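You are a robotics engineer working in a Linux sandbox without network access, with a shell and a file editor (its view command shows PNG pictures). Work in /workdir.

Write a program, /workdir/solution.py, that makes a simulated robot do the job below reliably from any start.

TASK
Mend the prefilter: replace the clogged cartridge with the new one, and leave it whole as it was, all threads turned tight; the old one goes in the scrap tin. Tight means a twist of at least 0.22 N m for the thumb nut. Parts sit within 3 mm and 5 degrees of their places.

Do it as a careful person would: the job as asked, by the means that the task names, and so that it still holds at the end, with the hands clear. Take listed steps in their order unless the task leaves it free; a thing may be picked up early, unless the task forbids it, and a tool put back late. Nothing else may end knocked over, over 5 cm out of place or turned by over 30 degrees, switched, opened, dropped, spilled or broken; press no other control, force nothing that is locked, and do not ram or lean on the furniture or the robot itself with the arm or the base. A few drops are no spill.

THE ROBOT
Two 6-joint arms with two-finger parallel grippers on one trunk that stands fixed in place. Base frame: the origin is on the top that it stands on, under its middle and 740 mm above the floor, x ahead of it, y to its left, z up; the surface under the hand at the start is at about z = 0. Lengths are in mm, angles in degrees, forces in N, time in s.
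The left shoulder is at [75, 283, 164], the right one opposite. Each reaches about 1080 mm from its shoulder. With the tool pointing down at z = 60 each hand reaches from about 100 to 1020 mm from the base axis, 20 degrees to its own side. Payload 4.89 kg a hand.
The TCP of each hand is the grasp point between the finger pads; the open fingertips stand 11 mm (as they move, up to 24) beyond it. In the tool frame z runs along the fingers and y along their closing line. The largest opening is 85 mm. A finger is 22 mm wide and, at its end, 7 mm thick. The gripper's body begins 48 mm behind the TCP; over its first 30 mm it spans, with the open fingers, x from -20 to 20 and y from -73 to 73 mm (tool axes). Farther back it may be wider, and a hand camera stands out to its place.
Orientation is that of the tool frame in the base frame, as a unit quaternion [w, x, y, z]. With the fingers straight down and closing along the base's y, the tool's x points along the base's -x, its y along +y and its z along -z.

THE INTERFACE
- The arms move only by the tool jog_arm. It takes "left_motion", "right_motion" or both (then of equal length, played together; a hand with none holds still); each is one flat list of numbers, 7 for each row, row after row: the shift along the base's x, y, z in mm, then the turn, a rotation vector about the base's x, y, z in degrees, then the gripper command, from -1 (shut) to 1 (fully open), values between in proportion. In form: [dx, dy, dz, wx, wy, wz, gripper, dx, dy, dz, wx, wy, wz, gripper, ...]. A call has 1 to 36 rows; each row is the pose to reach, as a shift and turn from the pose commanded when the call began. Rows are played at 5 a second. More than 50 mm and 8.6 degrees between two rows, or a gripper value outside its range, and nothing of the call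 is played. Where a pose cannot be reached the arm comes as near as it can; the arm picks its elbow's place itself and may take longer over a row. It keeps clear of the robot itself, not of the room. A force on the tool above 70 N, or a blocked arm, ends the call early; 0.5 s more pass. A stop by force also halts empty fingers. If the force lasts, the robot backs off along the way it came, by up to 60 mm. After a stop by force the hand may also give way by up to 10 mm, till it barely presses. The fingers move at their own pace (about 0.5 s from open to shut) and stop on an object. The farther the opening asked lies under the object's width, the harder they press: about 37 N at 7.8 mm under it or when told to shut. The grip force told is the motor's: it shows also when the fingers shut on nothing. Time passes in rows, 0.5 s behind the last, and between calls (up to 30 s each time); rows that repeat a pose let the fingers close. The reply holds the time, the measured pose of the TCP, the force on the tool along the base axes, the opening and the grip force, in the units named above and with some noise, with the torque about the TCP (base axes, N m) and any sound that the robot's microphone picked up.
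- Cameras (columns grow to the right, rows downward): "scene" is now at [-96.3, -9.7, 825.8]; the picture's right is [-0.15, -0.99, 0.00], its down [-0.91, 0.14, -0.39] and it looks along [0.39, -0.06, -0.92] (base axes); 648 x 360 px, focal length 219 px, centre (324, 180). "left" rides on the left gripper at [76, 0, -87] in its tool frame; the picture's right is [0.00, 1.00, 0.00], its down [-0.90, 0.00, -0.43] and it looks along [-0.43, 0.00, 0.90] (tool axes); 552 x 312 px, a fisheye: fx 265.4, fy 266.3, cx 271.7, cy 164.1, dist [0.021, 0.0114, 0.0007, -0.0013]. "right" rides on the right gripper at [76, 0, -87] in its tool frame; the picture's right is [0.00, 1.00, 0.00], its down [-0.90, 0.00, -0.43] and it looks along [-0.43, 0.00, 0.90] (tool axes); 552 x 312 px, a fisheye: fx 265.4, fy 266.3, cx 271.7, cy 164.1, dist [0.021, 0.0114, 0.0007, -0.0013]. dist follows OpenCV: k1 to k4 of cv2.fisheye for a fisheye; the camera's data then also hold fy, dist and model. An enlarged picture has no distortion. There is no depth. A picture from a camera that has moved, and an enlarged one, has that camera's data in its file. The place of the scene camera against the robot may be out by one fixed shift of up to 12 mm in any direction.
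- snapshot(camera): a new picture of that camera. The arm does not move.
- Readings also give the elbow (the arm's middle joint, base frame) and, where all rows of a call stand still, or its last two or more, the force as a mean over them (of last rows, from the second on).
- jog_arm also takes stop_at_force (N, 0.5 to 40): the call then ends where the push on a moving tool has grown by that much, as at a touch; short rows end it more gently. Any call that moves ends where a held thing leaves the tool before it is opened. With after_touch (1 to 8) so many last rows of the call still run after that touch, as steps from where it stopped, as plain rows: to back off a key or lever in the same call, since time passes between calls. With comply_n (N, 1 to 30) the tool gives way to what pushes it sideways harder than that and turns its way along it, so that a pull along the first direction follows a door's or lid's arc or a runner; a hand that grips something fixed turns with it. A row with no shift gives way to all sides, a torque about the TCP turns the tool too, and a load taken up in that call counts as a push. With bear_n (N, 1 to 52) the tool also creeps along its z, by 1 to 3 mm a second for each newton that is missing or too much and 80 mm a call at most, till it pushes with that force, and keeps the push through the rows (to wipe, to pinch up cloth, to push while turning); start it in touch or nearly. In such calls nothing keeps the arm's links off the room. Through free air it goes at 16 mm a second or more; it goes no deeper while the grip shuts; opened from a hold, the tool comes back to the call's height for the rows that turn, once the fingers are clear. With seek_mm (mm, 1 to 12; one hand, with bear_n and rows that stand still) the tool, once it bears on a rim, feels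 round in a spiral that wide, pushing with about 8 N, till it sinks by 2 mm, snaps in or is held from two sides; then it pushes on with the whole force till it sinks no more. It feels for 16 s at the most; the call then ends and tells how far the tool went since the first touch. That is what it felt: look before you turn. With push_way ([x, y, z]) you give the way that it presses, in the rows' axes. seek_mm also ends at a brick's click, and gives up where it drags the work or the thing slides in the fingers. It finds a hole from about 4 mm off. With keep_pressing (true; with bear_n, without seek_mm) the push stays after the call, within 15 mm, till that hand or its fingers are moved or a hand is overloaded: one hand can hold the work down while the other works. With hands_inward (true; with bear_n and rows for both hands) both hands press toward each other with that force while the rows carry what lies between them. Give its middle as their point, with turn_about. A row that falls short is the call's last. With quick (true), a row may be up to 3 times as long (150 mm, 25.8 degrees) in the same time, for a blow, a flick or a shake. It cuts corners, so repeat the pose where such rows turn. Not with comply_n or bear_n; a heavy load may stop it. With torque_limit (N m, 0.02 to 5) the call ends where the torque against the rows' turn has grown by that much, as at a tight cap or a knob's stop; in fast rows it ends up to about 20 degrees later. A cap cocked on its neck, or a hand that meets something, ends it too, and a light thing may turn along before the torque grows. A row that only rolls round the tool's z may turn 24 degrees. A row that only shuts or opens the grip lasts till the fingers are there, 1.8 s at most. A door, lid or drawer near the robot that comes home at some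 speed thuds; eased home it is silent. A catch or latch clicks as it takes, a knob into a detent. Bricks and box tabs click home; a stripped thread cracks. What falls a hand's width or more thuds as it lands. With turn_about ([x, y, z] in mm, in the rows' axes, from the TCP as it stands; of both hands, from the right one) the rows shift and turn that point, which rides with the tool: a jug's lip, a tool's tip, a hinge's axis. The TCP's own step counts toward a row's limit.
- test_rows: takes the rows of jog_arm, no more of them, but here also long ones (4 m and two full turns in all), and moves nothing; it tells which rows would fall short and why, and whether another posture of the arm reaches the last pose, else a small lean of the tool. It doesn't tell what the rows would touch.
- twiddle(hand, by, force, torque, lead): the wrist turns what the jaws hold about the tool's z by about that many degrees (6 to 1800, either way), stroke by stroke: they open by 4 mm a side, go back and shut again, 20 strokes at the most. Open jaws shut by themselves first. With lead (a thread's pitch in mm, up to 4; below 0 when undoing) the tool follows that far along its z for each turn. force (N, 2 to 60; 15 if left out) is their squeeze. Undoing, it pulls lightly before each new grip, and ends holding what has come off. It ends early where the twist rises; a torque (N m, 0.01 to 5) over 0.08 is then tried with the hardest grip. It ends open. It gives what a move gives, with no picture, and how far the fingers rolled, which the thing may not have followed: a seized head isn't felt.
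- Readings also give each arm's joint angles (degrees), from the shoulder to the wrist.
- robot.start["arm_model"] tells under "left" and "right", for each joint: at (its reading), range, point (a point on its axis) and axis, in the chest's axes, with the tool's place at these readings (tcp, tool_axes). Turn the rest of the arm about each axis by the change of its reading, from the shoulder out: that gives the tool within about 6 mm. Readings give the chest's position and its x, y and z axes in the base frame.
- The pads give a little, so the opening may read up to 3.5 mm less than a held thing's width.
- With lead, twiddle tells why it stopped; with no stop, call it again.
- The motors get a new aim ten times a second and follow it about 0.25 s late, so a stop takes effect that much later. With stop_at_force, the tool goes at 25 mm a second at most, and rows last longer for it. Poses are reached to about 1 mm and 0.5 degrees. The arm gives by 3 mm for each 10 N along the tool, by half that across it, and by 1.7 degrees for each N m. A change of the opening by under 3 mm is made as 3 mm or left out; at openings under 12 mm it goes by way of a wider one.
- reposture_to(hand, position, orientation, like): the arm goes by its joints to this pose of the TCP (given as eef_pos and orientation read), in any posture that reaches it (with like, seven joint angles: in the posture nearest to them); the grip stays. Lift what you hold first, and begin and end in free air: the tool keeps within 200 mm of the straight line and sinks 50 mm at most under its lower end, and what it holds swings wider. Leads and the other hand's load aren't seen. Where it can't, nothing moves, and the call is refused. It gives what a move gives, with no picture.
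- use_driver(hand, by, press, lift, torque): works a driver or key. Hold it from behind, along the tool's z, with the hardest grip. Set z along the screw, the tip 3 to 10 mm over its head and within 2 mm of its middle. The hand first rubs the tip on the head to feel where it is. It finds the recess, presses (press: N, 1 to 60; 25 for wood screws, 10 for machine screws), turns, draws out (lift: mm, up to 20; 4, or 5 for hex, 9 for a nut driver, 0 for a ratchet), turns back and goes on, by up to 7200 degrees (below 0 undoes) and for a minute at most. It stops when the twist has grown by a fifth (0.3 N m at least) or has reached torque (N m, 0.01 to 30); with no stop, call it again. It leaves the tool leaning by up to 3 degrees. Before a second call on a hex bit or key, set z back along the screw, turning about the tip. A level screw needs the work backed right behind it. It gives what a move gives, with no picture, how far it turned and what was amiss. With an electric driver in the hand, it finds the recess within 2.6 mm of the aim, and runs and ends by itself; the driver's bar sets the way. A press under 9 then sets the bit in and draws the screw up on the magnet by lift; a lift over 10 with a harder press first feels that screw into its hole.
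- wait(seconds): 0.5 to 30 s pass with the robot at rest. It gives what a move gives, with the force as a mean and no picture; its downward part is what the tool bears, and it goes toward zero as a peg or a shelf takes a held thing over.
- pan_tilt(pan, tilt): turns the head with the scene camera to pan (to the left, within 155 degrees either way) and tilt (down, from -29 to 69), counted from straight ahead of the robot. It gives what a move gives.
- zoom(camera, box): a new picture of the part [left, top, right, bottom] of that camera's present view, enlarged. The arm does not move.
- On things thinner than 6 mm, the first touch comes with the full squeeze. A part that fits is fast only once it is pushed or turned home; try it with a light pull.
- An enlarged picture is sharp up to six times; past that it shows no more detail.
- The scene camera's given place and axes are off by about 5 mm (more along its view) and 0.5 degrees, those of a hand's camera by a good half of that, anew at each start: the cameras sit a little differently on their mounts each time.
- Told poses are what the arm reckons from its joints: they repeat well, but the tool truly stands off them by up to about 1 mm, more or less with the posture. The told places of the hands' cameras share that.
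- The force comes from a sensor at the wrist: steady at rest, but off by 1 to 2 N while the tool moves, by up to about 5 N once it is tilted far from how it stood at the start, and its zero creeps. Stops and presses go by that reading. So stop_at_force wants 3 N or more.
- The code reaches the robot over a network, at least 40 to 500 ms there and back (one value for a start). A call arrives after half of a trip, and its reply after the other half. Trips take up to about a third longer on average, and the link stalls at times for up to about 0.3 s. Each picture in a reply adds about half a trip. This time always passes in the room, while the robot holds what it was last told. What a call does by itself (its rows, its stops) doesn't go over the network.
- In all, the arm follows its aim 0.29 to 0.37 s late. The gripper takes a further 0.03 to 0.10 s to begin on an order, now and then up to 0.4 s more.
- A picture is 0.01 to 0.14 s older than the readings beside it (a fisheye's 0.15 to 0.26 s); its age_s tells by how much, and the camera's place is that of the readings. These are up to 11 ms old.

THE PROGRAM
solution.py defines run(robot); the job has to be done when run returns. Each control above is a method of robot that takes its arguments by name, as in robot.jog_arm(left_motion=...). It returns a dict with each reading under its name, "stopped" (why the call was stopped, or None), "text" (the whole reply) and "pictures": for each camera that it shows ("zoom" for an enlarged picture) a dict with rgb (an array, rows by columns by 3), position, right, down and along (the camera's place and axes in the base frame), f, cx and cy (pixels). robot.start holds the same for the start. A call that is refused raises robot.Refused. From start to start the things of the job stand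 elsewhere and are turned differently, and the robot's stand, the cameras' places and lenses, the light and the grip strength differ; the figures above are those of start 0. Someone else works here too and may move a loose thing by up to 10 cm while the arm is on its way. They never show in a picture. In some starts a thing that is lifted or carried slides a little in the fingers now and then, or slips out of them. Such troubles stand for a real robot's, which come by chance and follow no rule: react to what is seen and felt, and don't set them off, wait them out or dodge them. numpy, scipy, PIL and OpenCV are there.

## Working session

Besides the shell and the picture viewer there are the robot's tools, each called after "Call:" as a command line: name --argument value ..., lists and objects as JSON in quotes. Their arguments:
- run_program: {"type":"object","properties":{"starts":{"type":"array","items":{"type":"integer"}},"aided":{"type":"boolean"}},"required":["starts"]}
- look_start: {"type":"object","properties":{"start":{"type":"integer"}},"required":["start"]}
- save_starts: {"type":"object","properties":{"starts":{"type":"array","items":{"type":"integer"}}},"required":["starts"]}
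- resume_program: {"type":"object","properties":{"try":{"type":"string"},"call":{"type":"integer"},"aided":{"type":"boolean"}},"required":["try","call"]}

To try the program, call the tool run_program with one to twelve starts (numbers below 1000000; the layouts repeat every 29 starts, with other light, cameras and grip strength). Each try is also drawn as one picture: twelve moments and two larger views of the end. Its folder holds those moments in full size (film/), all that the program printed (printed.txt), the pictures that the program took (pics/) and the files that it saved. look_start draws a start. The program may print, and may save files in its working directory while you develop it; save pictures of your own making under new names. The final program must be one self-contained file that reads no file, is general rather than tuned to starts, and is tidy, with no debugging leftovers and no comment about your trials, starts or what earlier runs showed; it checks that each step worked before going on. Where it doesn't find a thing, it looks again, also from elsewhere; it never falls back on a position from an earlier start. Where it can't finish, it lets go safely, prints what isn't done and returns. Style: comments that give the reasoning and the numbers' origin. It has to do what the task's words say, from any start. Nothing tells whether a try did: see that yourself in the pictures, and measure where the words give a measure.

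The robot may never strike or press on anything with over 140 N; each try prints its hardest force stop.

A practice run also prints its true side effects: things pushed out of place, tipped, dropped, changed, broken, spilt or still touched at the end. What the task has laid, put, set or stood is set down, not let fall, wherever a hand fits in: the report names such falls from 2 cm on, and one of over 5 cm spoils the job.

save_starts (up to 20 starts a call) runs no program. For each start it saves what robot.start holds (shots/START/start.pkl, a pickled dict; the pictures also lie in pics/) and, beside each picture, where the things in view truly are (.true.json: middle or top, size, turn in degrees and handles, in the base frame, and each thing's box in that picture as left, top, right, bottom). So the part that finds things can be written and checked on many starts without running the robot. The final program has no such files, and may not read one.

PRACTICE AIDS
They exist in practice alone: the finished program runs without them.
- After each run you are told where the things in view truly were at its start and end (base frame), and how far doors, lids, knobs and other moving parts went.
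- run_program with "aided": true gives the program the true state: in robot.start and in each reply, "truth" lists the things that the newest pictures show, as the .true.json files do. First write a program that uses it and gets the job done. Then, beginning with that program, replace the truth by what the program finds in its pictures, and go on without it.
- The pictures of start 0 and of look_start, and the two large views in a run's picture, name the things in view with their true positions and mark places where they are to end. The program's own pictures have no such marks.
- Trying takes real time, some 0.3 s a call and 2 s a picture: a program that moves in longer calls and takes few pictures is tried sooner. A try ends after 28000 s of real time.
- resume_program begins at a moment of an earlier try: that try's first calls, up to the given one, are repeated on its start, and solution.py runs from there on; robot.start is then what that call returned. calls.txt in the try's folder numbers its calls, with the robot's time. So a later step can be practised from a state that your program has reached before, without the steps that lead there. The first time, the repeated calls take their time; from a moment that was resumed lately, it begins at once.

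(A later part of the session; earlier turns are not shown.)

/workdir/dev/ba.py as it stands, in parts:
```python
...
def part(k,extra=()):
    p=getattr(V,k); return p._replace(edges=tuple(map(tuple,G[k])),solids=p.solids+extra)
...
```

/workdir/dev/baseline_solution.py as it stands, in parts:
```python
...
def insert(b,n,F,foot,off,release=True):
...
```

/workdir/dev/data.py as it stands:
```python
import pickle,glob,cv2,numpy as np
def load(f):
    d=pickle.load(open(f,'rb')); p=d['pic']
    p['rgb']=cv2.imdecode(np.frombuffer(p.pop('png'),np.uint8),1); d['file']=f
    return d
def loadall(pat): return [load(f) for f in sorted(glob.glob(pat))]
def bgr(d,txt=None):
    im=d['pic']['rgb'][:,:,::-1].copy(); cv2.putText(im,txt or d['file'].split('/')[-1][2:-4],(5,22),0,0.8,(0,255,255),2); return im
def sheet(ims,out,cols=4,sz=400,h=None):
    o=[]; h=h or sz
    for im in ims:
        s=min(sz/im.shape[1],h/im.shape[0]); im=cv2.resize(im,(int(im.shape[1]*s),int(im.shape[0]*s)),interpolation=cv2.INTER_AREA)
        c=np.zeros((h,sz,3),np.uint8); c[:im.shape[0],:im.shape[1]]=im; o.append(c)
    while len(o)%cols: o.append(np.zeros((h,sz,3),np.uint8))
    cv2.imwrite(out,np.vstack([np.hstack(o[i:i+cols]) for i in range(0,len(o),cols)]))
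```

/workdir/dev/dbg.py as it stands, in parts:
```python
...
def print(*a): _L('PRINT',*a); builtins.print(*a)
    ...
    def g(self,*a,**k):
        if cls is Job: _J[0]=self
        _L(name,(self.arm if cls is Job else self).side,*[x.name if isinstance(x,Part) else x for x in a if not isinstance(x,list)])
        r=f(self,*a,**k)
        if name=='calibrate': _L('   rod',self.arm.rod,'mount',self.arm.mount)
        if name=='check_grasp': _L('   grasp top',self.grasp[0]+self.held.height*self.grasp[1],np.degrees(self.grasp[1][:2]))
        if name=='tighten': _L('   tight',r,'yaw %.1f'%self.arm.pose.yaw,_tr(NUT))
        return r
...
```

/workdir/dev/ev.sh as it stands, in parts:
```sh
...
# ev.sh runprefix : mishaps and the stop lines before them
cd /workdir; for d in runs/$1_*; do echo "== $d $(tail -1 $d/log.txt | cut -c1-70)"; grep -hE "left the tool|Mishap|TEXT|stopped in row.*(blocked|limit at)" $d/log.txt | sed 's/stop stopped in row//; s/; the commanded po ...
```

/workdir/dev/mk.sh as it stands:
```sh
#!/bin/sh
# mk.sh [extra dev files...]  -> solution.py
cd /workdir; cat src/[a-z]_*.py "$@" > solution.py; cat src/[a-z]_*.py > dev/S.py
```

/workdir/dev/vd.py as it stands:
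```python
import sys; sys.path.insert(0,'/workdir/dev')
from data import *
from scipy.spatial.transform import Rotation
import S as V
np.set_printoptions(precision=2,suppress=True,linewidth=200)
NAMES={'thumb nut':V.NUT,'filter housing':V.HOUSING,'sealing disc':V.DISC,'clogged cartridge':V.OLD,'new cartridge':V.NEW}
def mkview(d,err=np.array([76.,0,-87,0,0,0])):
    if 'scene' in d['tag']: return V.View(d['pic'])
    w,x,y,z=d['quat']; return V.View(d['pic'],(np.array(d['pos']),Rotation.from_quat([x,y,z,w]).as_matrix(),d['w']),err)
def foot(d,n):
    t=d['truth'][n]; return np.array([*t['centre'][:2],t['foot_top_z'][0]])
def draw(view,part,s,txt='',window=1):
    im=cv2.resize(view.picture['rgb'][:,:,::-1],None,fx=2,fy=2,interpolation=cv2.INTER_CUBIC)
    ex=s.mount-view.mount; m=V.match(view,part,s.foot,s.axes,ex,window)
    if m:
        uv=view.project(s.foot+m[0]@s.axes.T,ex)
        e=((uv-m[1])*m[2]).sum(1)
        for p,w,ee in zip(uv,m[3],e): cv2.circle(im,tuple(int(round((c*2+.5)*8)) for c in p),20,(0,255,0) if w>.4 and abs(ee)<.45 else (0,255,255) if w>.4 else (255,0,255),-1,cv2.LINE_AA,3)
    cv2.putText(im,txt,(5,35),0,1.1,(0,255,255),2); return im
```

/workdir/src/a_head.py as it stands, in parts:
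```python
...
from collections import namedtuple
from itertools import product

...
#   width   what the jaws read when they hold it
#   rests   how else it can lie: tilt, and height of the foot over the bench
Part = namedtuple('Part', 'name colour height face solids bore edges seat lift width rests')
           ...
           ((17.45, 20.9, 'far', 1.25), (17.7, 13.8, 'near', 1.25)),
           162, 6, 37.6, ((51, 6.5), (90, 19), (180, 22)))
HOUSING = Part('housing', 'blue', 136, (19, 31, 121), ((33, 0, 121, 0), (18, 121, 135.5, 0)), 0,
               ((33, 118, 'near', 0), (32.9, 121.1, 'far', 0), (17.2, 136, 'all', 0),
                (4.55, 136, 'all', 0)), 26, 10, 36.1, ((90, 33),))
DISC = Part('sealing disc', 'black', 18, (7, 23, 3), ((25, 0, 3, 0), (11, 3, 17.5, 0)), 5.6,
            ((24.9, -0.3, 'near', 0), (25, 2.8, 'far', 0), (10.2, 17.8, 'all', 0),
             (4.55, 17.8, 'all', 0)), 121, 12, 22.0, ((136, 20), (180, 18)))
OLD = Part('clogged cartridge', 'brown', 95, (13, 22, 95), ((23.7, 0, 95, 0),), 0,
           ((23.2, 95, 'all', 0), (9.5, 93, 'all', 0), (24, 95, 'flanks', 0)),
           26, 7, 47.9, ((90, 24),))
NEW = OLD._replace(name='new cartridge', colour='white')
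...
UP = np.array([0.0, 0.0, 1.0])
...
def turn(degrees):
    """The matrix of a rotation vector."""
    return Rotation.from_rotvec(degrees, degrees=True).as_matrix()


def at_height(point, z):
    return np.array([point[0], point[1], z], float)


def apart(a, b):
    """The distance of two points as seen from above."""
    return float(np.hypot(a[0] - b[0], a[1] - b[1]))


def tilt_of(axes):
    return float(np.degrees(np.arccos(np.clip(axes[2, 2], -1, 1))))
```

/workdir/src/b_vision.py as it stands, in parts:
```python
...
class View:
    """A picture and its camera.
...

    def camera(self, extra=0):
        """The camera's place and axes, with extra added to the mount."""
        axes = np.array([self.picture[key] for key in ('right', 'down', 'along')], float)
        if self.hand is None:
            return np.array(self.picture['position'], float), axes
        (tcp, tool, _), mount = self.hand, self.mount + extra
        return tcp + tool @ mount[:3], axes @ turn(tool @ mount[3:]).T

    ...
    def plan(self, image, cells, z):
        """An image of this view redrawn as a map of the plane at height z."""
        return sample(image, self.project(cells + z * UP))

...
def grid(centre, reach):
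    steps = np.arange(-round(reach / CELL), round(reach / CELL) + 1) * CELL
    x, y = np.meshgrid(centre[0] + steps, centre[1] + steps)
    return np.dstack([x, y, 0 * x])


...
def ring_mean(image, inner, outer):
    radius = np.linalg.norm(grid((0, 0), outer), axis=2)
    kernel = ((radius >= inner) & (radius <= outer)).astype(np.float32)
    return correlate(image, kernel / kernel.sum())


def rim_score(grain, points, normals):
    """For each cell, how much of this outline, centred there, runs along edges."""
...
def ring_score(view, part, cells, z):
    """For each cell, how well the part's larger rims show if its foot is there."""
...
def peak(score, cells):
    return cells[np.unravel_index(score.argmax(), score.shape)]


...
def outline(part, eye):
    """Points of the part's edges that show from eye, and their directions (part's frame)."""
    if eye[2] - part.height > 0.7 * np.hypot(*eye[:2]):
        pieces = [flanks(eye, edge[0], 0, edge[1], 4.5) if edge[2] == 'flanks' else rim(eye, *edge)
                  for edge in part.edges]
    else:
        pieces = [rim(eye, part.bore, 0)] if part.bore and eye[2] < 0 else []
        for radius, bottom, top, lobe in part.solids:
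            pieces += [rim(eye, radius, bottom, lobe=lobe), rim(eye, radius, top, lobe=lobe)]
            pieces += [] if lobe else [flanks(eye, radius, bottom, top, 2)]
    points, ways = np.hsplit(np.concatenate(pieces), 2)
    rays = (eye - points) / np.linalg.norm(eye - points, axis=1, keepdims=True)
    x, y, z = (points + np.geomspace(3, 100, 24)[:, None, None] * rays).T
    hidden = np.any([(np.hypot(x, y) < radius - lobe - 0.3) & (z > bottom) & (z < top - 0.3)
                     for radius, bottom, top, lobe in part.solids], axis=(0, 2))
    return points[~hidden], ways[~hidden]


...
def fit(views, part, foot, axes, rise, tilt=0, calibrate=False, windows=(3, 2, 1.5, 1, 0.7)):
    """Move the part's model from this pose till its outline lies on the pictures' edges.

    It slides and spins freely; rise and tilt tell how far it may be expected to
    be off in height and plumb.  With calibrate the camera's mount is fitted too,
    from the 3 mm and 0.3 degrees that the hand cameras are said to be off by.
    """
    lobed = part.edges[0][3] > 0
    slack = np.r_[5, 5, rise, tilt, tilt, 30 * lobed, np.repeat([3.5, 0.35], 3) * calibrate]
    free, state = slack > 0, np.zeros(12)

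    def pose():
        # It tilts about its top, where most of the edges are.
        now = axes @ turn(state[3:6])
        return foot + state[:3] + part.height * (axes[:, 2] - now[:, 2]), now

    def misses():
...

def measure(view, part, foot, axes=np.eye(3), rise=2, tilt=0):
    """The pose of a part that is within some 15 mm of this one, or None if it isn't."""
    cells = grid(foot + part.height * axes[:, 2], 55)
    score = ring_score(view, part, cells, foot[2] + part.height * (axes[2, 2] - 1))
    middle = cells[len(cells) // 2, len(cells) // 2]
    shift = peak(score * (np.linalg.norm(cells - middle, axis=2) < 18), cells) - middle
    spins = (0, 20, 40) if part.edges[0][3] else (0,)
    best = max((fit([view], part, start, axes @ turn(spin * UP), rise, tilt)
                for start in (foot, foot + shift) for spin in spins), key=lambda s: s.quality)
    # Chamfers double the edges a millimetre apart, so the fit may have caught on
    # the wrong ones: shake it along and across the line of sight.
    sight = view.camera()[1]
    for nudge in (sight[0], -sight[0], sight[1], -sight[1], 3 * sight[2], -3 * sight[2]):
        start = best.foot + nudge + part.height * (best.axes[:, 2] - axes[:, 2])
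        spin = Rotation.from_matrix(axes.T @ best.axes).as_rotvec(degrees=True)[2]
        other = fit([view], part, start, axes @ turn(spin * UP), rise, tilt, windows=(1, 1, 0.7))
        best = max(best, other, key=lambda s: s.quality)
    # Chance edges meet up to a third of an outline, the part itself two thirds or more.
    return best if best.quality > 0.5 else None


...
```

View /tmp/a.png

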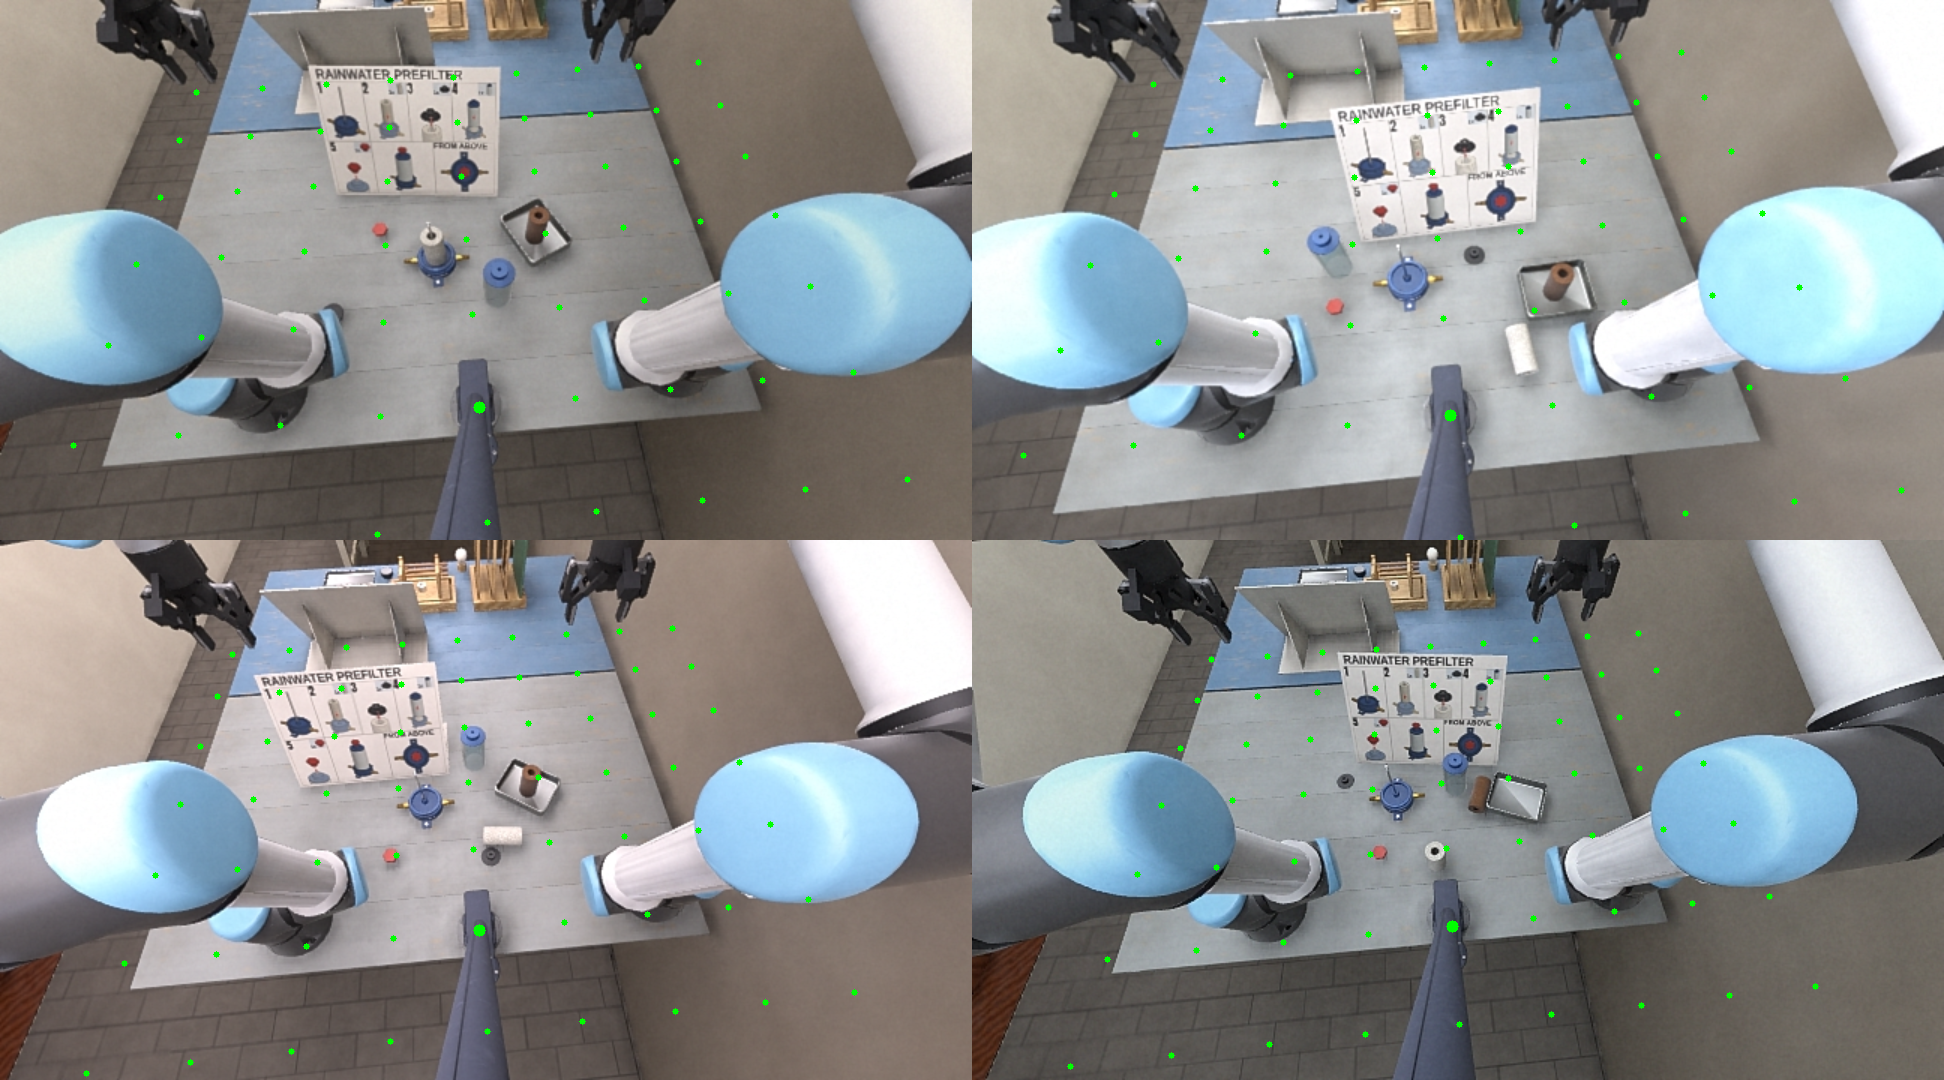

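```bash
cd /workdir; for d in runs/02[124]_*; do grep -B0 -E "left the tool" $d/log.txt | sed "s/stop stopped in row//; s/; the commanded pose is now the measured one//; s/the held thing left the tool//" | cut -c1-200 | sed "s|^|${d#runs/} |"; grep -h "slipped out" $d/log.txt | cut -c1-100; done; cat runs/024_start155/calls.txt | sed -n '225,260p' | cut -c1-150
```

```text
022_start122 [271 #155]     5 (left hand):  {} [289.6  70.2 232.3] yaw -0.0 [0.0, 0.0, -1.2] ([290.0, 69.0], 26.0, -91.0, 0)
022_start122 --
022_start122 [460 #261]     5 (left hand):  {} [467.   44.7 164.2] yaw -0.0 [0.1, -0.9, -1.0] ([467.0, 46.0], 0.0, 59.0, 0)
[271 #155] PRINT Mishap: the housing slipped out of the fingers.
[460 #261] PRINT Mishap: the new cartridge slipped out of the fingers.
022_start125 [362 #212]     8 (left hand):  {} [339.7  20.2 244.5] yaw 0.3 [-0.1, -0.2, 0.2] ([340.0, 20.0], 26.0, -89.0, 0)
[362 #212] PRINT Mishap: the clogged cartridge slipped out of the fingers.
022_start133 [395 #240]     5 (left hand):  {} [218.2   6.1 309.6] yaw 0.0 [-1.8, 0.7, -0.1] ([99.0, -49.0], -10.0, -85.0, 90)
[395 #240] PRINT Mishap: the new cartridge slipped out of the fingers.
022_start144 [533 #282]     5 (left hand):  {} [473.6 -86.7  98.1] yaw -30.3 [0.4, -0.4, -0.3] ([474.0, -83.0], 0.0, -101.0, 0)
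[533 #282] PRINT Mishap: the sealing disc slipped out of the fingers.
024_start149 [363 #188]     2 (left hand):  {'stop_at_force': 10} [284.2 229.7  44.7] yaw -0.5 [0.1, 1.6, 0.5] ([284.0, 231.0], 0.0, -114.0, 0)
024_start149 --
024_start149 [554 #284]     16 (left hand):  {} [283.6 231.3 266.4] yaw 0.0 [-0.5, 0.9, -0.5] ([223.0, 296.0], -3.0, -139.0, 158)
[363 #188] PRINT Mishap: the sealing disc slipped out of the fingers.
[554 #284] PRINT Mishap: the sealing disc slipped out of the fingers.
024_start150 [479 #241]     14 (left hand):  {} [239.6  53.6 294.4] yaw 0.0 [0.2, 0.6, 0.7] ([225.0, -74.0], -2.0, -6.0, 91)
[479 #241] PRINT Mishap: the new cartridge slipped out of the fingers.
024_start155 [349 #219]     10 (left hand):  {} [316.8 -97.  309.6] yaw 0.0 [0.0, 0.3, -0.2] ([299.0, -85.0], -3.0, -48.0, 26)
[349 #219] PRINT Mishap: the clogged cartridge slipped out of the fingers.
024_start160 [370 #217]     10 (right hand):  {} [340.   20.3 270.2] yaw 0.3 [-0.2, 0.7, 0.0] ([340.0, 20.0], 26.0, -83.0, 0)
024_start160 --
024_start160 [501 #289]     13 (right hand):  {} [348.1 187.4 214.8] yaw 0.3 [0.1, 1.0, 0.4] ([349.0, 187.0], 0.0, -141.0, 0)
[370 #217] PRINT Mishap: the clogged cartridge slipped out of the fingers.
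[501 #289] PRINT Mishap: the sealing disc slipped out of the fingers.
225 333.8 s jog_arm
226 334.9 s jog_arm
227 337.4 s jog_arm
228 338.5 s jog_arm
229 339.6 s jog_arm
230 340.7 s jog_arm
231 342.2 s jog_arm
232 345.5 s jog_arm
233 345.6 s zoom
234 345.9 s test_rows
235 348.6 s jog_arm
236 350.3 s jog_arm
237 350.3 s test_rows
238 354.0 s jog_arm
239 354.1 s snapshot
240 354.2 s zoom
241 355.9 s test_rows
242 356.0 s test_rows
243 358.7 s jog_arm
244 360.0 s jog_arm
245 361.7 s jog_arm
246 364.8 s jog_arm
247 364.8 s zoom
248 365.2 s test_rows
249 367.1 s jog_arm
250 368.1 s jog_arm
251 368.2 s zoom
252 368.6 s test_rows
253 371.3 s jog_arm
254 371.4 s snapshot
255 371.4 s zoom
256 371.8 s test_rows
257 375.5 s jog_arm
258 375.6 s snapshot
259 375.7 s zoom
260 376.1 s test_rows
```

```bash
cd /workdir; cp -r src old/src_v2; python3 - <<'E'
import re
p='src/b_vision.py'; s=open(p).read()
a=s.index('def measure(view'); 
s=s[:a]+'''def measure(view, part, foot, rise=2, tilt=0):
    """The pose of a part that stands within some 15 mm of there, or None if it doesn't."""
    cells = grid(foot, 55)
    near = np.linalg.norm(cells - at_height(foot, 0), axis=2) < 18
    likeliest = at_height(peak(ring_score(view, part, cells, foot[2]) * near, cells), foot[2])
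    best = max((fit([view], part, start, turn(spin * UP), rise, tilt)
                for start in (foot, likeliest) for spin in spins(part)), key=lambda s: s.quality)
    # Chamfers double the edges a millimetre apart, so the fit may have caught on
    # the wrong ones: shake it along and across the line of sight.
    sight = view.camera()[1]
    for nudge in (sight[0], -sight[0], sight[1], -sight[1], 3 * sight[2], -3 * sight[2]):
        start = best.foot + nudge + part.height * (best.axes[:, 2] - UP)
        spin = Rotation.from_matrix(best.axes).as_rotvec(degrees=True)[2]
        other = fit([view], part, start, turn(spin * UP), rise, tilt, windows=(1, 1, 0.7))
        best = max(best, other, key=lambda s: s.quality)
    # Chance edges meet up to a third of an outline, the part itself two thirds or more.
    return best if best.quality > 0.5 else None


def spins(part):
    """Turns about its own axis from which to start a fit: only the nut's lobes show them."""
    return (0, 20, 40) if part.solids[0][3] else (0,)


def pose_guesses(view, part, centre, reach, novelty=1):
    """The likeliest poses round centre of a part that may also lie on its side or its head.

    Its outline changes with the line of sight, so the bench is searched tile by
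    tile, each with the outline as it would show in the tile's middle.
    """
    count = int(np.ceil(reach / 60))
    half = reach / count
    steps = (2 * np.arange(count) + 1) * half - reach
    likeness, eye, found = view.likeness(part.colour) * novelty, view.camera()[0], []
    # The housing's wall is clear: only its cap shows the colour.
    core = (125 if part is HOUSING else part.height / 2) * UP
    for (tilt, rise), x, y in product(part.rests, steps, steps):
        lean = turn([0, tilt, 0])
        middle = centre + (x, y, rise + (lean @ core)[2])
        cells = grid(middle, half + 130 * (part is HOUSING) + 60)
        colour = ring_mean(view.plan(likeness, cells, middle[2]), 0, 10).clip(0)
        colour[np.abs(cells - at_height(middle, 0)).max(2) > half + 3] = 0
        if colour.max() < 0.15:
            continue
        grain = view.grain(cells, middle[2])
        for heading in range(0, 360 if tilt % 180 else 1, 10):
            axes = turn(heading * UP) @ lean
            points, ways = outline(part, (eye - middle) @ axes + core)
            # Where the rays through the outline, and through points just along it, meet the map.
            rays = middle - eye + (np.array([points, points + ways]) - core) @ axes.T
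            here, along = (eye - middle + rays * (middle[2] - eye[2]) / rays[..., 2:])[..., :2]
            normals = np.arctan2(*(along - here).T[::-1]) + np.pi / 2
            score = rim_score(grain, here, normals) * np.sqrt(colour)
            found.append((score.max(), at_height(peak(score, cells), middle[2]) - axes @ core, axes))
    distinct = []
    for score, foot, axes in sorted(found, key=lambda guess: -guess[0]):
        if score > 0.12 and not any(apart(foot, other) < 25 and axes[:, 2] @ others[:, 2] > 0.85
                                    for _, other, others in distinct):
            distinct.append((score, foot, axes))
    return distinct


def measure_lying(views, part, foot, axes):
    """The pose of a part that is within some 5 mm and 15 degrees of this one, any way up."""
    return max((fit(views, part, foot, axes @ turn(spin * UP), 6, 8, windows=(6, 4, 3, 2, 2))
                for spin in spins(part)), key=lambda s: s.quality)
'''
s=s.replace('''    def camera(self, extra=0):''','''    def turned(self, axes):
        """This view of a world that is turned so that these axes stand upright."""
        view = copy(self)
        view.picture = {**self.picture, **{key: np.dot(self.picture[key], axes)
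                                           for key in ('right', 'down', 'along')}}
        view.hand = self.hand[0] @ axes, axes.T @ self.hand[1], self.hand[2]
        return view

    def camera(self, extra=0):''')
open(p,'w').write(s)
p='src/a_head.py'; s=open(p).read()
s=s.replace('from itertools import product','from copy import copy\nfrom itertools import product')
s=s.replace('((51, 6.5), (90, 19), (180, 22))','((0, 0), (51, 6.5), (90, 19), (180, 22))').replace('((90, 33),)','((0, 0), (90, 33))').replace('((136, 20), (180, 18))','((0, 0), (136, 20), (180, 18))').replace('((90, 24),)','((0, 0), (90, 24))').replace('how else it can lie:','how it can come to rest:')
open(p,'w').write(s)
E
dev/mk.sh dev/dbg.py
cat > /tmp/t12.py <<'E'
import sys,time; sys.path.insert(0,'/workdir/dev')
from vd import *
from multiprocessing import Pool
N={'thumbnut':'thumb nut','sealingdisc':'sealing disc','housing':'filter housing','newcartridge':'new cartridge','cloggedcartridge':'clogged cartridge'}
def vw(d): return V.View(d['pic'],d['hand'],d['mount'])
def cen(part,f,a): return f+a[:,2]*part.height/2
def one(f):
    cv2.setNumThreads(1)
    d=load(f); nm=d['tag'][4:]; part=NAMES[N[nm]]; t=d['truth'][N[nm]]; c=np.array(t['centre'])
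    nf=glob.glob(f.rsplit('/',1)[0]+'/d_*near_'+nm+'.pkl')
    if c[2]>100 or not nf: return None
    far,near=vw(d),vw(load(nf[0]))
    t0=time.time(); G=V.pose_guesses(far,part,V.at_height(c+[10,-10,0],0),60 if part is V.HOUSING else 30); t1=time.time()
    s=f"{f.split('/')[3][9:]:>3} {nm[:7]:7} t{t['tilt']:3d} n{len(G)} "
    seen=set(); R=[]
    for k,(sc,ft,ax) in enumerate(G):
        tl=round(V.tilt_of(ax))
        if k>=3 and tl in seen: continue
        seen.add(tl)
        m=V.measure_lying([far,near],part,ft,ax); R.append((m.quality,k,sc,tl,m))
    R.sort(key=lambda r:-r[0])
    for q,k,sc,tl,m in R[:3]:
        s+='| #%d %.2f t%d>q%.2f t%.0f d%.0f z%.0f'%(k,sc,tl,q,V.tilt_of(m.axes),V.apart(cen(part,m.foot,m.axes),c),cen(part,m.foot,m.axes)[2]-c[2])
    return s+' %.1f+%.1fs'%(t1-t0,time.time()-t1)
for s in Pool(4).map(one,sorted(glob.glob('/workdir/runs/023_*/d_*far_*.pkl'),key=lambda f:f.split('far_')[1])):
    if s: print(s)
E
nproc; OMP_NUM_THREADS=1 OPENBLAS_NUM_THREADS=1 python3 /tmp/t12.py
```

```text
2
  0 clogged t 90 n13 | #0 0.60 t90>q0.79 t91 d1 z-1| #1 0.60 t90>q0.60 t88 d1 z-2| #2 0.30 t90>q0.41 t95 d25 z-11 0.3+0.5s
 20 clogged t  0 n12 | #0 0.81 t0>q0.93 t0 d1 z-2| #2 0.28 t90>q0.30 t96 d3 z-37| #1 0.28 t90>q0.27 t84 d3 z-36 0.4+0.4s
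  1 clogged t 90 n11 | #1 0.60 t90>q0.84 t90 d0 z-2| #0 0.61 t90>q0.83 t90 d0 z-2| #7 0.18 t0>q0.23 t3 d22 z31 0.4+0.6s
  8 clogged t 90 n9 | #0 0.55 t90>q0.83 t91 d1 z-2| #1 0.55 t90>q0.82 t89 d1 z-2| #2 0.22 t0>q0.26 t5 d19 z23 0.4+0.4s
  2 clogged t 90 n13 | #0 0.61 t90>q0.83 t91 d1 z-1| #1 0.60 t90>q0.82 t89 d1 z-1| #3 0.27 t0>q0.18 t6 d25 z38 0.4+0.6s
  3 clogged t 90 n11 | #1 0.59 t90>q0.75 t90 d1 z-3| #0 0.61 t90>q0.67 t89 d0 z-3| #3 0.21 t0>q0.33 t2 d17 z21 0.4+0.7s
 19 clogged t 90 n10 | #0 0.63 t90>q0.86 t90 d1 z-1| #1 0.63 t90>q0.84 t90 d1 z-1| #2 0.30 t90>q0.31 t96 d27 z-12 0.4+0.5s
  5 clogged t 90 n11 | #0 0.56 t90>q0.75 t91 d1 z-3| #1 0.56 t90>q0.73 t89 d1 z-2| #4 0.22 t0>q0.31 t4 d24 z9 0.4+0.6s
 10 clogged t 90 n13 | #0 0.59 t90>q0.79 t91 d1 z-2| #1 0.58 t90>q0.78 t89 d1 z-2| #2 0.24 t90>q0.35 t88 d25 z-0 0.4+0.5s
  4 clogged t 90 n11 | #0 0.57 t90>q0.80 t91 d1 z-1| #1 0.56 t90>q0.79 t89 d1 z-1| #6 0.18 t0>q0.22 t3 d26 z18 0.3+0.6s
  0 housing t 90 n5 | #0 0.53 t90>q0.78 t90 d2 z-1| #1 0.32 t0>q0.33 t2 d92 z36| #2 0.20 t90>q0.24 t93 d23 z3 1.3+0.5s
 20 housing t 90 n5 | #0 0.38 t90>q0.66 t89 d1 z-2| #1 0.25 t0>q0.31 t6 d100 z26| #2 0.22 t90>q0.20 t92 d18 z2 1.3+0.5s
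  1 housing t 90 n5 | #0 0.39 t90>q0.55 t84 d2 z-7| #2 0.17 t90>q0.39 t92 d21 z-1| #1 0.23 t90>q0.26 t97 d18 z-4 1.4+0.5s
  8 housing t 90 n8 | #0 0.40 t90>q0.65 t85 d5 z-12| #3 0.15 t0>q0.25 t8 d26 z32| #2 0.21 t90>q0.23 t93 d15 z-4 1.3+0.6s
  2 housing t 90 n3 | #0 0.33 t90>q0.80 t90 d1 z-1| #2 0.13 t90>q0.28 t84 d33 z-3| #1 0.15 t90>q0.25 t93 d9 z-1 1.2+0.4s
  3 housing t 90 n5 | #0 0.51 t90>q0.82 t90 d2 z-2| #2 0.19 t90>q0.33 t86 d45 z6| #1 0.23 t90>q0.24 t86 d25 z0 1.3+0.5s
 19 housing t 90 n6 | #0 0.49 t90>q0.66 t84 d3 z-9| #1 0.19 t90>q0.22 t90 d23 z-5| #2 0.17 t0>q0.00 t0 d81 z35 1.3+0.3s
  5 housing t 90 n4 | #0 0.42 t90>q0.73 t89 d1 z-3| #1 0.28 t0>q0.36 t1 d86 z33| #2 0.20 t90>q0.21 t97 d20 z-3 1.2+0.4s
 10 housing t 90 n4 | #2 0.13 t90>q0.40 t101 d115 z-7| #1 0.15 t90>q0.21 t83 d9 z-2| #0 0.21 t0>q0.00 t0 d99 z35 1.4+0.4s
  4 housing t 90 n9 | #0 0.38 t90>q0.62 t84 d4 z-9| #8 0.12 t0>q0.39 t3 d30 z38| #1 0.22 t90>q0.27 t88 d15 z5 1.3+0.6s
  0 newcart t 90 n11 | #1 0.75 t90>q0.84 t89 d0 z0| #0 0.77 t90>q0.83 t90 d0 z0| #5 0.24 t0>q0.24 t1 d24 z19 0.3+0.5s
 20 newcart t 90 n14 | #0 0.74 t90>q0.82 t91 d0 z-1| #1 0.72 t90>q0.77 t88 d1 z-1| #2 0.32 t90>q0.35 t86 d33 z0 0.4+0.6s
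  1 newcart t 90 n13 | #1 0.68 t90>q0.93 t90 d0 z-1| #0 0.69 t90>q0.92 t90 d0 z-1| #2 0.36 t90>q0.23 t94 d34 z-1 0.4+0.5s
  8 newcart t 90 n10 | #0 0.83 t90>q0.92 t90 d1 z-1| #1 0.81 t90>q0.90 t90 d1 z-1| #2 0.30 t90>q0.33 t90 d28 z-1 0.3+0.4s
  2 newcart t 90 n12 | #0 0.73 t90>q0.85 t91 d1 z-1| #1 0.72 t90>q0.84 t89 d1 z-1| #2 0.32 t90>q0.33 t85 d18 z5 0.3+0.5s
 19 newcart t 90 n13 | #1 0.73 t90>q0.78 t90 d1 z-0| #0 0.73 t90>q0.78 t90 d1 z-0| #7 0.20 t0>q0.16 t11 d25 z29 0.3+0.5s
  5 newcart t 90 n14 | #0 0.65 t90>q0.79 t92 d1 z-0| #1 0.65 t90>q0.75 t88 d0 z-0| #2 0.31 t90>q0.34 t96 d22 z-1 0.3+0.5s
 10 newcart t 90 n13 | #0 0.79 t90>q0.79 t92 d1 z-2| #1 0.79 t90>q0.78 t88 d2 z-2| #2 0.24 t90>q0.25 t94 d43 z1 0.3+0.6s
  4 newcart t  0 n13 | #0 0.79 t0>q0.92 t0 d1 z-0| #1 0.32 t90>q0.28 t93 d30 z-19| #2 0.31 t90>q0.25 t88 d31 z-23 0.4+0.4s
  0 sealing t  0 n9 | #2 0.73 t0>q0.96 t0 d1 z-1| #0 0.77 t180>q0.77 t177 d1 z-15| #1 0.74 t136>q0.66 t156 d5 z-21 0.3+0.4s
 20 sealing t  0 n9 | #1 0.71 t0>q0.99 t0 d1 z0| #0 0.72 t180>q0.78 t176 d0 z-14| #2 0.69 t136>q0.66 t156 d5 z-20 0.4+0.4s
  1 sealing t  0 n9 | #2 0.65 t0>q0.88 t0 d0 z2| #0 0.70 t180>q0.73 t175 d1 z-12| #1 0.69 t136>q0.65 t152 d5 z-19 0.4+0.5s
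  8 sealing t180 n9 | #0 0.67 t180>q0.89 t178 d1 z-2| #1 0.64 t136>q0.71 t153 d5 z-5| #2 0.59 t136>q0.70 t152 d5 z-4 0.3+0.6s
  2 sealing t  0 n9 | #2 0.55 t0>q0.97 t0 d1 z0| #0 0.63 t180>q0.75 t176 d1 z-14| #1 0.59 t136>q0.45 t145 d2 z3 0.3+0.4s
 19 sealing t  0 n9 | #2 0.71 t0>q0.93 t0 d0 z-0| #0 0.77 t180>q0.75 t176 d0 z-14| #1 0.74 t136>q0.66 t157 d4 z-19 0.4+0.4s
  5 sealing t136 n8 | #0 0.58 t136>q0.73 t133 d1 z1| #2 0.44 t180>q0.57 t150 d6 z-4| #1 0.55 t136>q0.52 t148 d8 z-5 0.4+0.6s
 10 sealing t180 n9 | #0 0.60 t180>q0.85 t176 d1 z-1| #2 0.54 t136>q0.75 t153 d6 z-5| #1 0.58 t136>q0.72 t152 d5 z-3 0.3+0.6s
  4 sealing t  0 n9 | #2 0.67 t0>q0.95 t0 d0 z0| #0 0.75 t180>q0.75 t175 d0 z-14| #1 0.70 t136>q0.69 t157 d4 z-20 0.4+0.4s
  0 thumbnu t 51 n14 | #1 0.59 t51>q0.79 t50 d0 z1| #3 0.54 t0>q0.54 t34 d1 z-2| #2 0.56 t51>q0.48 t59 d6 z4 0.6+2.1s
 20 thumbnu t  0 n15 | #4 0.53 t0>q0.93 t21 d2 z-0| #0 0.86 t51>q0.82 t45 d4 z1| #1 0.84 t51>q0.82 t44 d4 z1 0.2+1.3s
  1 thumbnu t 51 n13 | #0 0.61 t51>q0.85 t49 d0 z1| #1 0.61 t51>q0.85 t49 d0 z1| #4 0.48 t0>q0.84 t49 d0 z1 0.6+2.4s
  8 thumbnu t 51 n14 | #2 0.62 t51>q0.94 t50 d2 z-3| #1 0.62 t51>q0.94 t50 d2 z-3| #0 0.63 t0>q0.81 t20 d2 z-6 0.3+1.0s
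  3 thumbnu t 51 n15 | #1 0.59 t0>q0.60 t31 d2 z-4| #0 0.62 t51>q0.55 t59 d6 z4| #2 0.53 t51>q0.54 t62 d6 z3 0.2+1.1s
 19 thumbnu t180 n14 | #3 0.57 t0>q0.93 t6 d0 z-12| #0 0.68 t51>q0.85 t36 d4 z-13| #1 0.66 t51>q0.83 t28 d3 z-11 0.6+2.3s
```

```bash
cd /workdir; cat > /tmp/t13.py <<'E'
import sys,time; sys.path.insert(0,'/workdir/dev')
from vd import *
N={'thumbnut':'thumb nut','sealingdisc':'sealing disc','housing':'filter housing','newcartridge':'new cartridge','cloggedcartridge':'clogged cartridge'}
def vw(d): return V.View(d['pic'],d['hand'],d['mount'])
ims=[]
for st,nm,want in ((10,'housing',90),(8,'housing',90),(19,'thumbnut',180),(20,'thumbnut',0),(3,'thumbnut',51)):
    far,near=[load(glob.glob(f'/workdir/runs/023_start{st}/d_*{k}_{nm}.pkl')[0]) for k in ('far','near')]
    part=NAMES[N[nm]]; c=np.array(far['truth'][N[nm]]['centre']); far,near=vw(far),vw(near)
    G=V.pose_guesses(far,part,V.at_height(c+[10,-10,0],0),80 if part is V.HOUSING else 30)
    sc,ft,ax=next(g for g in G if round(V.tilt_of(g[2]))==want)
    m=V.measure_lying([far,near],part,ft,ax); print(st,nm,sc,m.quality,m.foot,V.tilt_of(m.axes),c)
    ims+=[draw(v,part,m,'',2) for v in (far,near)]
sheet(ims[::2]+ims[1::2],'/tmp/a.png',5,380)
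E
python3 /tmp/t13.py
```

```text
10 housing 0.60652095 0.7922463049623829 [210.94 168.96  33.82] 90.93887734627064 [221. 236.  33.]
8 housing 0.37284437 0.5786065221789465 [181.05 188.59  20.68] 85.36643083211098 [236. 225.  33.]
19 thumbnut 0.5208885 0.6979059009124803 [154.66  46.63  18.36] 177.4716681652376 [153.  47.  11.]
20 thumbnut 0.5258686 0.9271727271249723 [ 65.16 110.     0.38] 20.56944533739047 [ 59. 111.  11.]
3 thumbnut 0.61778563 0.5515848375094383 [179.76 128.92  11.68] 58.90020236025994 [165. 131.  13.]
```

View /tmp/a.png

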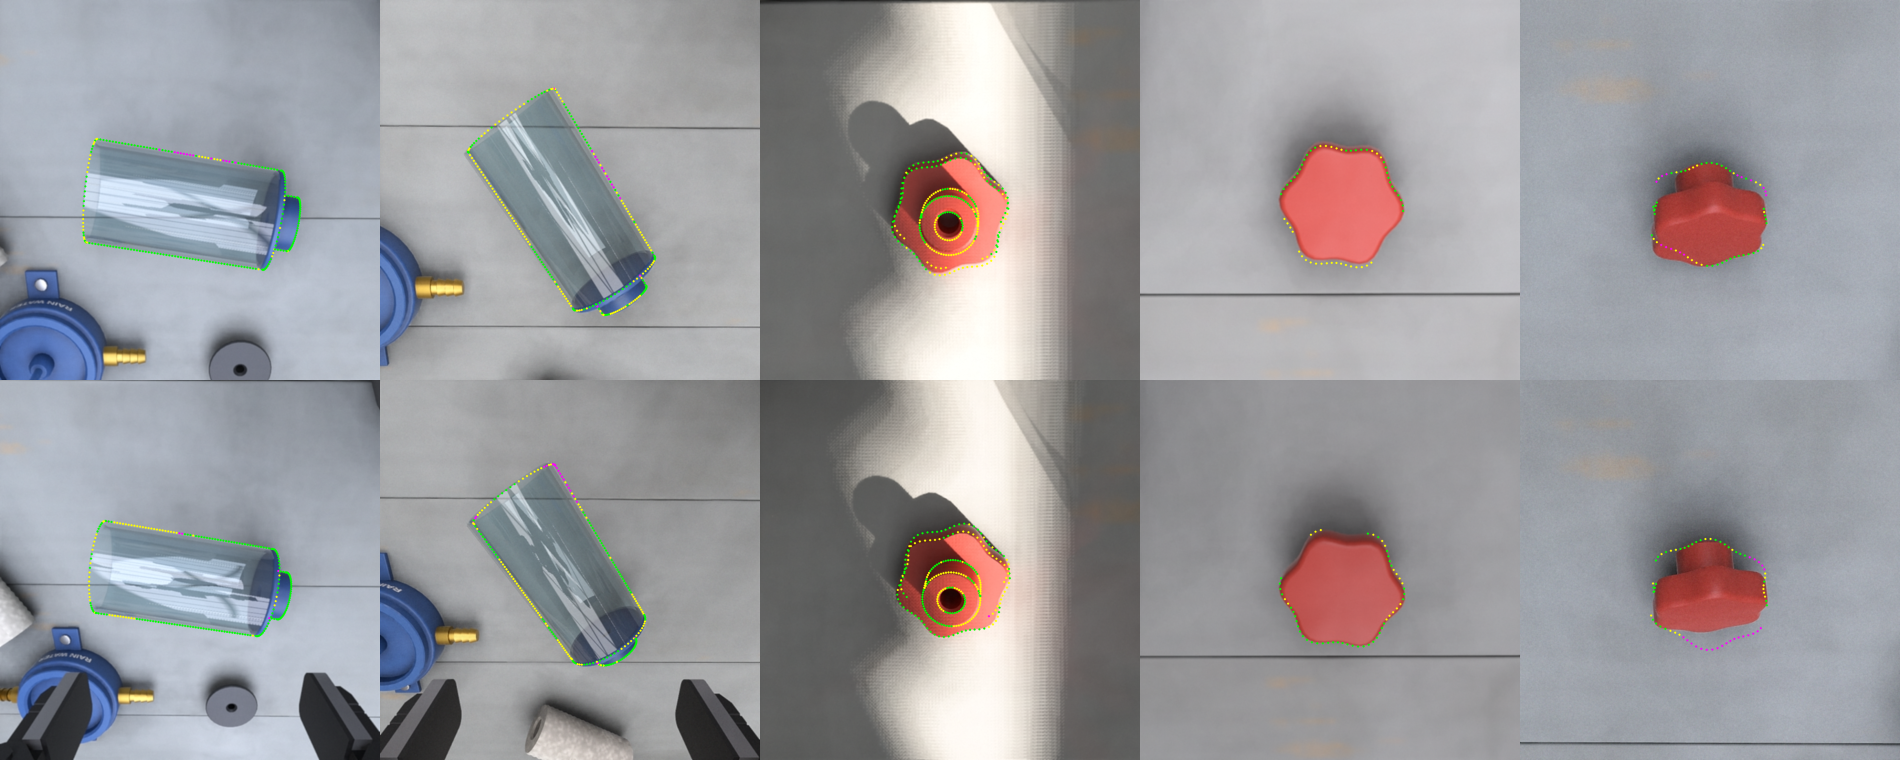

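```bash
cd /workdir; python3 - <<'E'
p='src/b_vision.py'; s=open(p).read()
s=s.replace("    if eye[2] - part.height > 0.7 * np.hypot(*eye[:2]):","    if part.edges and eye[2] - part.height > 0.7 * np.hypot(*eye[:2]):")
s=s.replace("    lobed = part.edges[0][3] > 0\n","    lobed = len(spins(part)) > 1\n")
s=s.replace("points, ways = outline(part, (eye - middle) @ axes + core)","points, ways = outline(part._replace(edges=()), (eye - middle) @ axes + core)")
a=s.index('def measure_lying')
s=s[:a]+'''def lowest(part, foot, axes):
    """The height of the part's lowest point."""
    return min(foot[2] + z * axes[2, 2] - radius * np.hypot(*axes[:2, 2])
               for radius, bottom, top, _ in part.solids for z in (bottom, top))


def measure_lying(views, part, poses):
    """Which of these rough poses the views bear out best, and its quality."""
    sightings = []
    for (foot, axes), spin in product(poses, spins(part)):
        seen = fit(views, part._replace(edges=()), foot, axes @ turn(spin * UP), 4, 5, windows=(6, 4, 3, 2, 2))
        # It may lie on or against something, but hardly in the bench.
        height, tilt = lowest(part, seen.foot, seen.axes), tilt_of(seen.axes) - tilt_of(axes)
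        odd = (height / (20 if height < 0 else 80)) ** 2 + (tilt / 50) ** 2
        sightings.append(seen._replace(quality=seen.quality * np.exp(-odd)))
    return max(sightings, key=lambda s: s.quality)
'''
open(p,'w').write(s)
p='/tmp/t12.py'; s=open(p).read()
s=s.replace("60 if part is V.HOUSING else 30","90 if part is V.HOUSING else 30").replace("if k>=3 and tl in seen: continue","if sc<0.6*G[0][0]: continue").replace("V.measure_lying([far,near],part,ft,ax)","V.measure_lying([far,near],part,[(ft,ax)])").replace("Pool(4)","Pool(2)").replace("n{len(G)}","n{sum(g[0]>=0.6*G[0][0] for g in G)}")
open(p,'w').write(s)
E
dev/mk.sh dev/dbg.py; OMP_NUM_THREADS=1 OPENBLAS_NUM_THREADS=1 python3 /tmp/t12.py | cut -c1-140
```

```text
  0 clogged t 90 n2 | #0 0.60 t90>q0.79 t91 d1 z-1| #1 0.60 t90>q0.59 t88 d1 z-2 0.2+0.1s
 20 clogged t  0 n1 | #0 0.79 t0>q0.86 t0 d1 z-2 0.2+0.1s
  1 clogged t 90 n2 | #1 0.60 t90>q0.84 t90 d0 z-2| #0 0.61 t90>q0.82 t90 d0 z-2 0.2+0.1s
  8 clogged t 90 n3 | #0 0.55 t90>q0.83 t91 d1 z-2| #1 0.55 t90>q0.82 t90 d1 z-2| #2 0.35 t0>q0.38 t6 d25 z27 0.2+0.2s
  2 clogged t 90 n3 | #0 0.61 t90>q0.82 t91 d1 z-1| #1 0.60 t90>q0.82 t89 d1 z-1| #2 0.44 t0>q0.31 t2 d25 z13 0.2+0.2s
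  3 clogged t 90 n2 | #1 0.59 t90>q0.75 t90 d1 z-3| #0 0.61 t90>q0.67 t89 d0 z-3 0.2+0.1s
 19 clogged t 90 n2 | #0 0.63 t90>q0.85 t90 d1 z-1| #1 0.63 t90>q0.83 t90 d1 z-1 0.2+0.1s
  5 clogged t 90 n3 | #0 0.56 t90>q0.74 t91 d1 z-3| #1 0.56 t90>q0.72 t89 d1 z-2| #2 0.38 t0>q0.29 t4 d24 z13 0.2+0.2s
 10 clogged t 90 n2 | #0 0.59 t90>q0.77 t91 d1 z-2| #1 0.58 t90>q0.76 t89 d1 z-2 0.2+0.1s
  4 clogged t 90 n3 | #0 0.57 t90>q0.80 t91 d1 z-1| #1 0.56 t90>q0.79 t89 d1 z-1| #2 0.36 t0>q0.40 t2 d26 z21 0.2+0.2s
  0 housing t 90 n1 | #0 0.47 t90>q0.78 t90 d2 z-1 1.5+0.1s
 20 housing t 90 n2 | #0 0.34 t90>q0.52 t87 d2 z-4| #1 0.29 t0>q0.31 t12 d110 z41 2.1+0.1s
  1 housing t 90 n2 | #0 0.37 t90>q0.37 t85 d2 z-6| #1 0.23 t90>q0.21 t92 d19 z-9 1.1+0.1s
  8 housing t 90 n1 | #0 0.36 t90>q0.39 t85 d2 z-7 2.1+0.1s
  2 housing t 90 n2 | #0 0.45 t90>q0.81 t90 d1 z-0| #1 0.27 t90>q0.25 t87 d10 z-5 1.7+0.2s
  3 housing t 90 n1 | #0 0.47 t90>q0.82 t90 d2 z-2 1.2+0.1s
 19 housing t 90 n1 | #0 0.41 t90>q0.34 t84 d3 z-9 1.3+0.1s
  5 housing t 90 n2 | #0 0.35 t90>q0.63 t88 d1 z-4| #1 0.32 t0>q0.33 t0 d84 z38 2.3+0.1s
 10 housing t 90 n1 | #0 0.61 t90>q0.80 t91 d1 z-0 1.6+0.1s
  4 housing t 90 n8 | #1 0.30 t0>q0.34 t3 d84 z36| #0 0.31 t90>q0.32 t84 d4 z-9| #4 0.23 t90>q0.28 t84 d89 z2 1.1+0.4s
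  0 newcart t 90 n2 | #1 0.75 t90>q0.84 t89 d0 z0| #0 0.77 t90>q0.84 t90 d0 z0 0.2+0.1s
 20 newcart t 90 n2 | #0 0.74 t90>q0.81 t91 d0 z-1| #1 0.72 t90>q0.80 t89 d0 z-1 0.2+0.1s
  1 newcart t 90 n2 | #1 0.68 t90>q0.93 t90 d0 z-1| #0 0.69 t90>q0.92 t90 d0 z-1 0.2+0.1s
  8 newcart t 90 n2 | #0 0.83 t90>q0.91 t90 d1 z-1| #1 0.81 t90>q0.90 t90 d1 z-1 0.2+0.1s
  2 newcart t 90 n2 | #0 0.73 t90>q0.84 t91 d1 z-1| #1 0.72 t90>q0.84 t89 d1 z-1 0.2+0.1s
 19 newcart t 90 n2 | #1 0.73 t90>q0.78 t90 d1 z-0| #0 0.73 t90>q0.77 t90 d1 z-0 0.2+0.1s
  5 newcart t 90 n3 | #0 0.65 t90>q0.79 t92 d1 z-0| #1 0.65 t90>q0.74 t88 d0 z-0| #2 0.43 t0>q0.20 t1 d56 z23 0.2+0.2s
 10 newcart t 90 n2 | #0 0.79 t90>q0.77 t92 d1 z-2| #1 0.79 t90>q0.76 t88 d1 z-2 0.2+0.1s
  4 newcart t  0 n1 | #0 0.66 t0>q0.73 t0 d1 z-3 0.2+0.1s
  0 sealing t  0 n8 | #1 0.75 t0>q0.85 t2 d1 z-2| #0 0.77 t180>q0.43 t177 d1 z-15| #6 0.56 t136>q0.30 t137 d11 z-7 0.1+0.5s
 20 sealing t  0 n9 | #0 0.72 t0>q0.86 t2 d1 z-1| #1 0.72 t180>q0.48 t176 d0 z-14| #7 0.45 t136>q0.33 t140 d11 z-5 0.1+0.6s
  1 sealing t  0 n9 | #2 0.66 t0>q0.81 t0 d1 z-0| #0 0.70 t180>q0.47 t175 d1 z-12| #7 0.47 t136>q0.36 t141 d12 z-1 0.1+0.6s
  8 sealing t180 n7 | #0 0.67 t180>q0.88 t178 d1 z-2| #1 0.64 t136>q0.54 t152 d5 z-4| #2 0.59 t136>q0.53 t152 d6 z-5 0.1+0.5s
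  2 sealing t  0 n9 | #2 0.57 t0>q0.86 t2 d1 z0| #0 0.63 t180>q0.45 t176 d1 z-14| #4 0.53 t136>q0.45 t150 d3 z1 0.2+0.6s
 19 sealing t  0 n9 | #2 0.73 t0>q0.86 t2 d0 z-0| #0 0.77 t180>q0.46 t176 d0 z-14| #7 0.53 t136>q0.31 t143 d11 z-5 0.2+0.7s
  5 sealing t136 n6 | #0 0.58 t136>q0.72 t133 d1 z1| #5 0.35 t136>q0.70 t133 d1 z1| #3 0.42 t136>q0.51 t149 d6 z-3 0.2+0.4s
 10 sealing t180 n8 | #0 0.60 t180>q0.84 t177 d1 z-1| #1 0.58 t136>q0.59 t151 d5 z-3| #2 0.54 t136>q0.51 t153 d6 z-6 0.2+0.6s
  4 sealing t  0 n9 | #1 0.71 t0>q0.83 t1 d1 z-1| #0 0.75 t180>q0.45 t175 d1 z-14| #7 0.51 t136>q0.34 t141 d12 z-4 0.2+0.6s
  0 thumbnu t 51 n7 | #3 0.47 t51>q0.82 t51 d1 z-0| #1 0.51 t0>q0.38 t8 d3 z-6| #0 0.53 t51>q0.36 t41 d8 z-5 0.2+1.4s
 20 thumbnu t  0 n5 | #2 0.57 t0>q0.77 t11 d0 z1| #1 0.69 t51>q0.55 t22 d2 z1| #0 0.71 t51>q0.54 t22 d2 z2 0.2+1.0s
  1 thumbnu t 51 n5 | #0 0.53 t51>q0.79 t51 d0 z-0| #4 0.38 t51>q0.54 t46 d6 z-2| #2 0.49 t0>q0.47 t14 d4 z-5 0.2+1.0s
  8 thumbnu t 51 n4 | #2 0.54 t51>q0.78 t54 d1 z-2| #1 0.55 t51>q0.54 t49 d4 z-5| #0 0.61 t0>q0.50 t16 d2 z-7 0.2+0.8s
  3 thumbnu t 51 n6 | #2 0.47 t51>q0.82 t51 d1 z-0| #0 0.56 t0>q0.44 t11 d1 z-8| #5 0.34 t51>q0.43 t50 d7 z-2 0.2+1.2s
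 19 thumbnu t180 n7 | #3 0.52 t180>q0.68 t178 d1 z-4| #4 0.51 t51>q0.53 t54 d4 z-3| #6 0.37 t51>q0.53 t44 d4 z-4 0.3+1.6s
```

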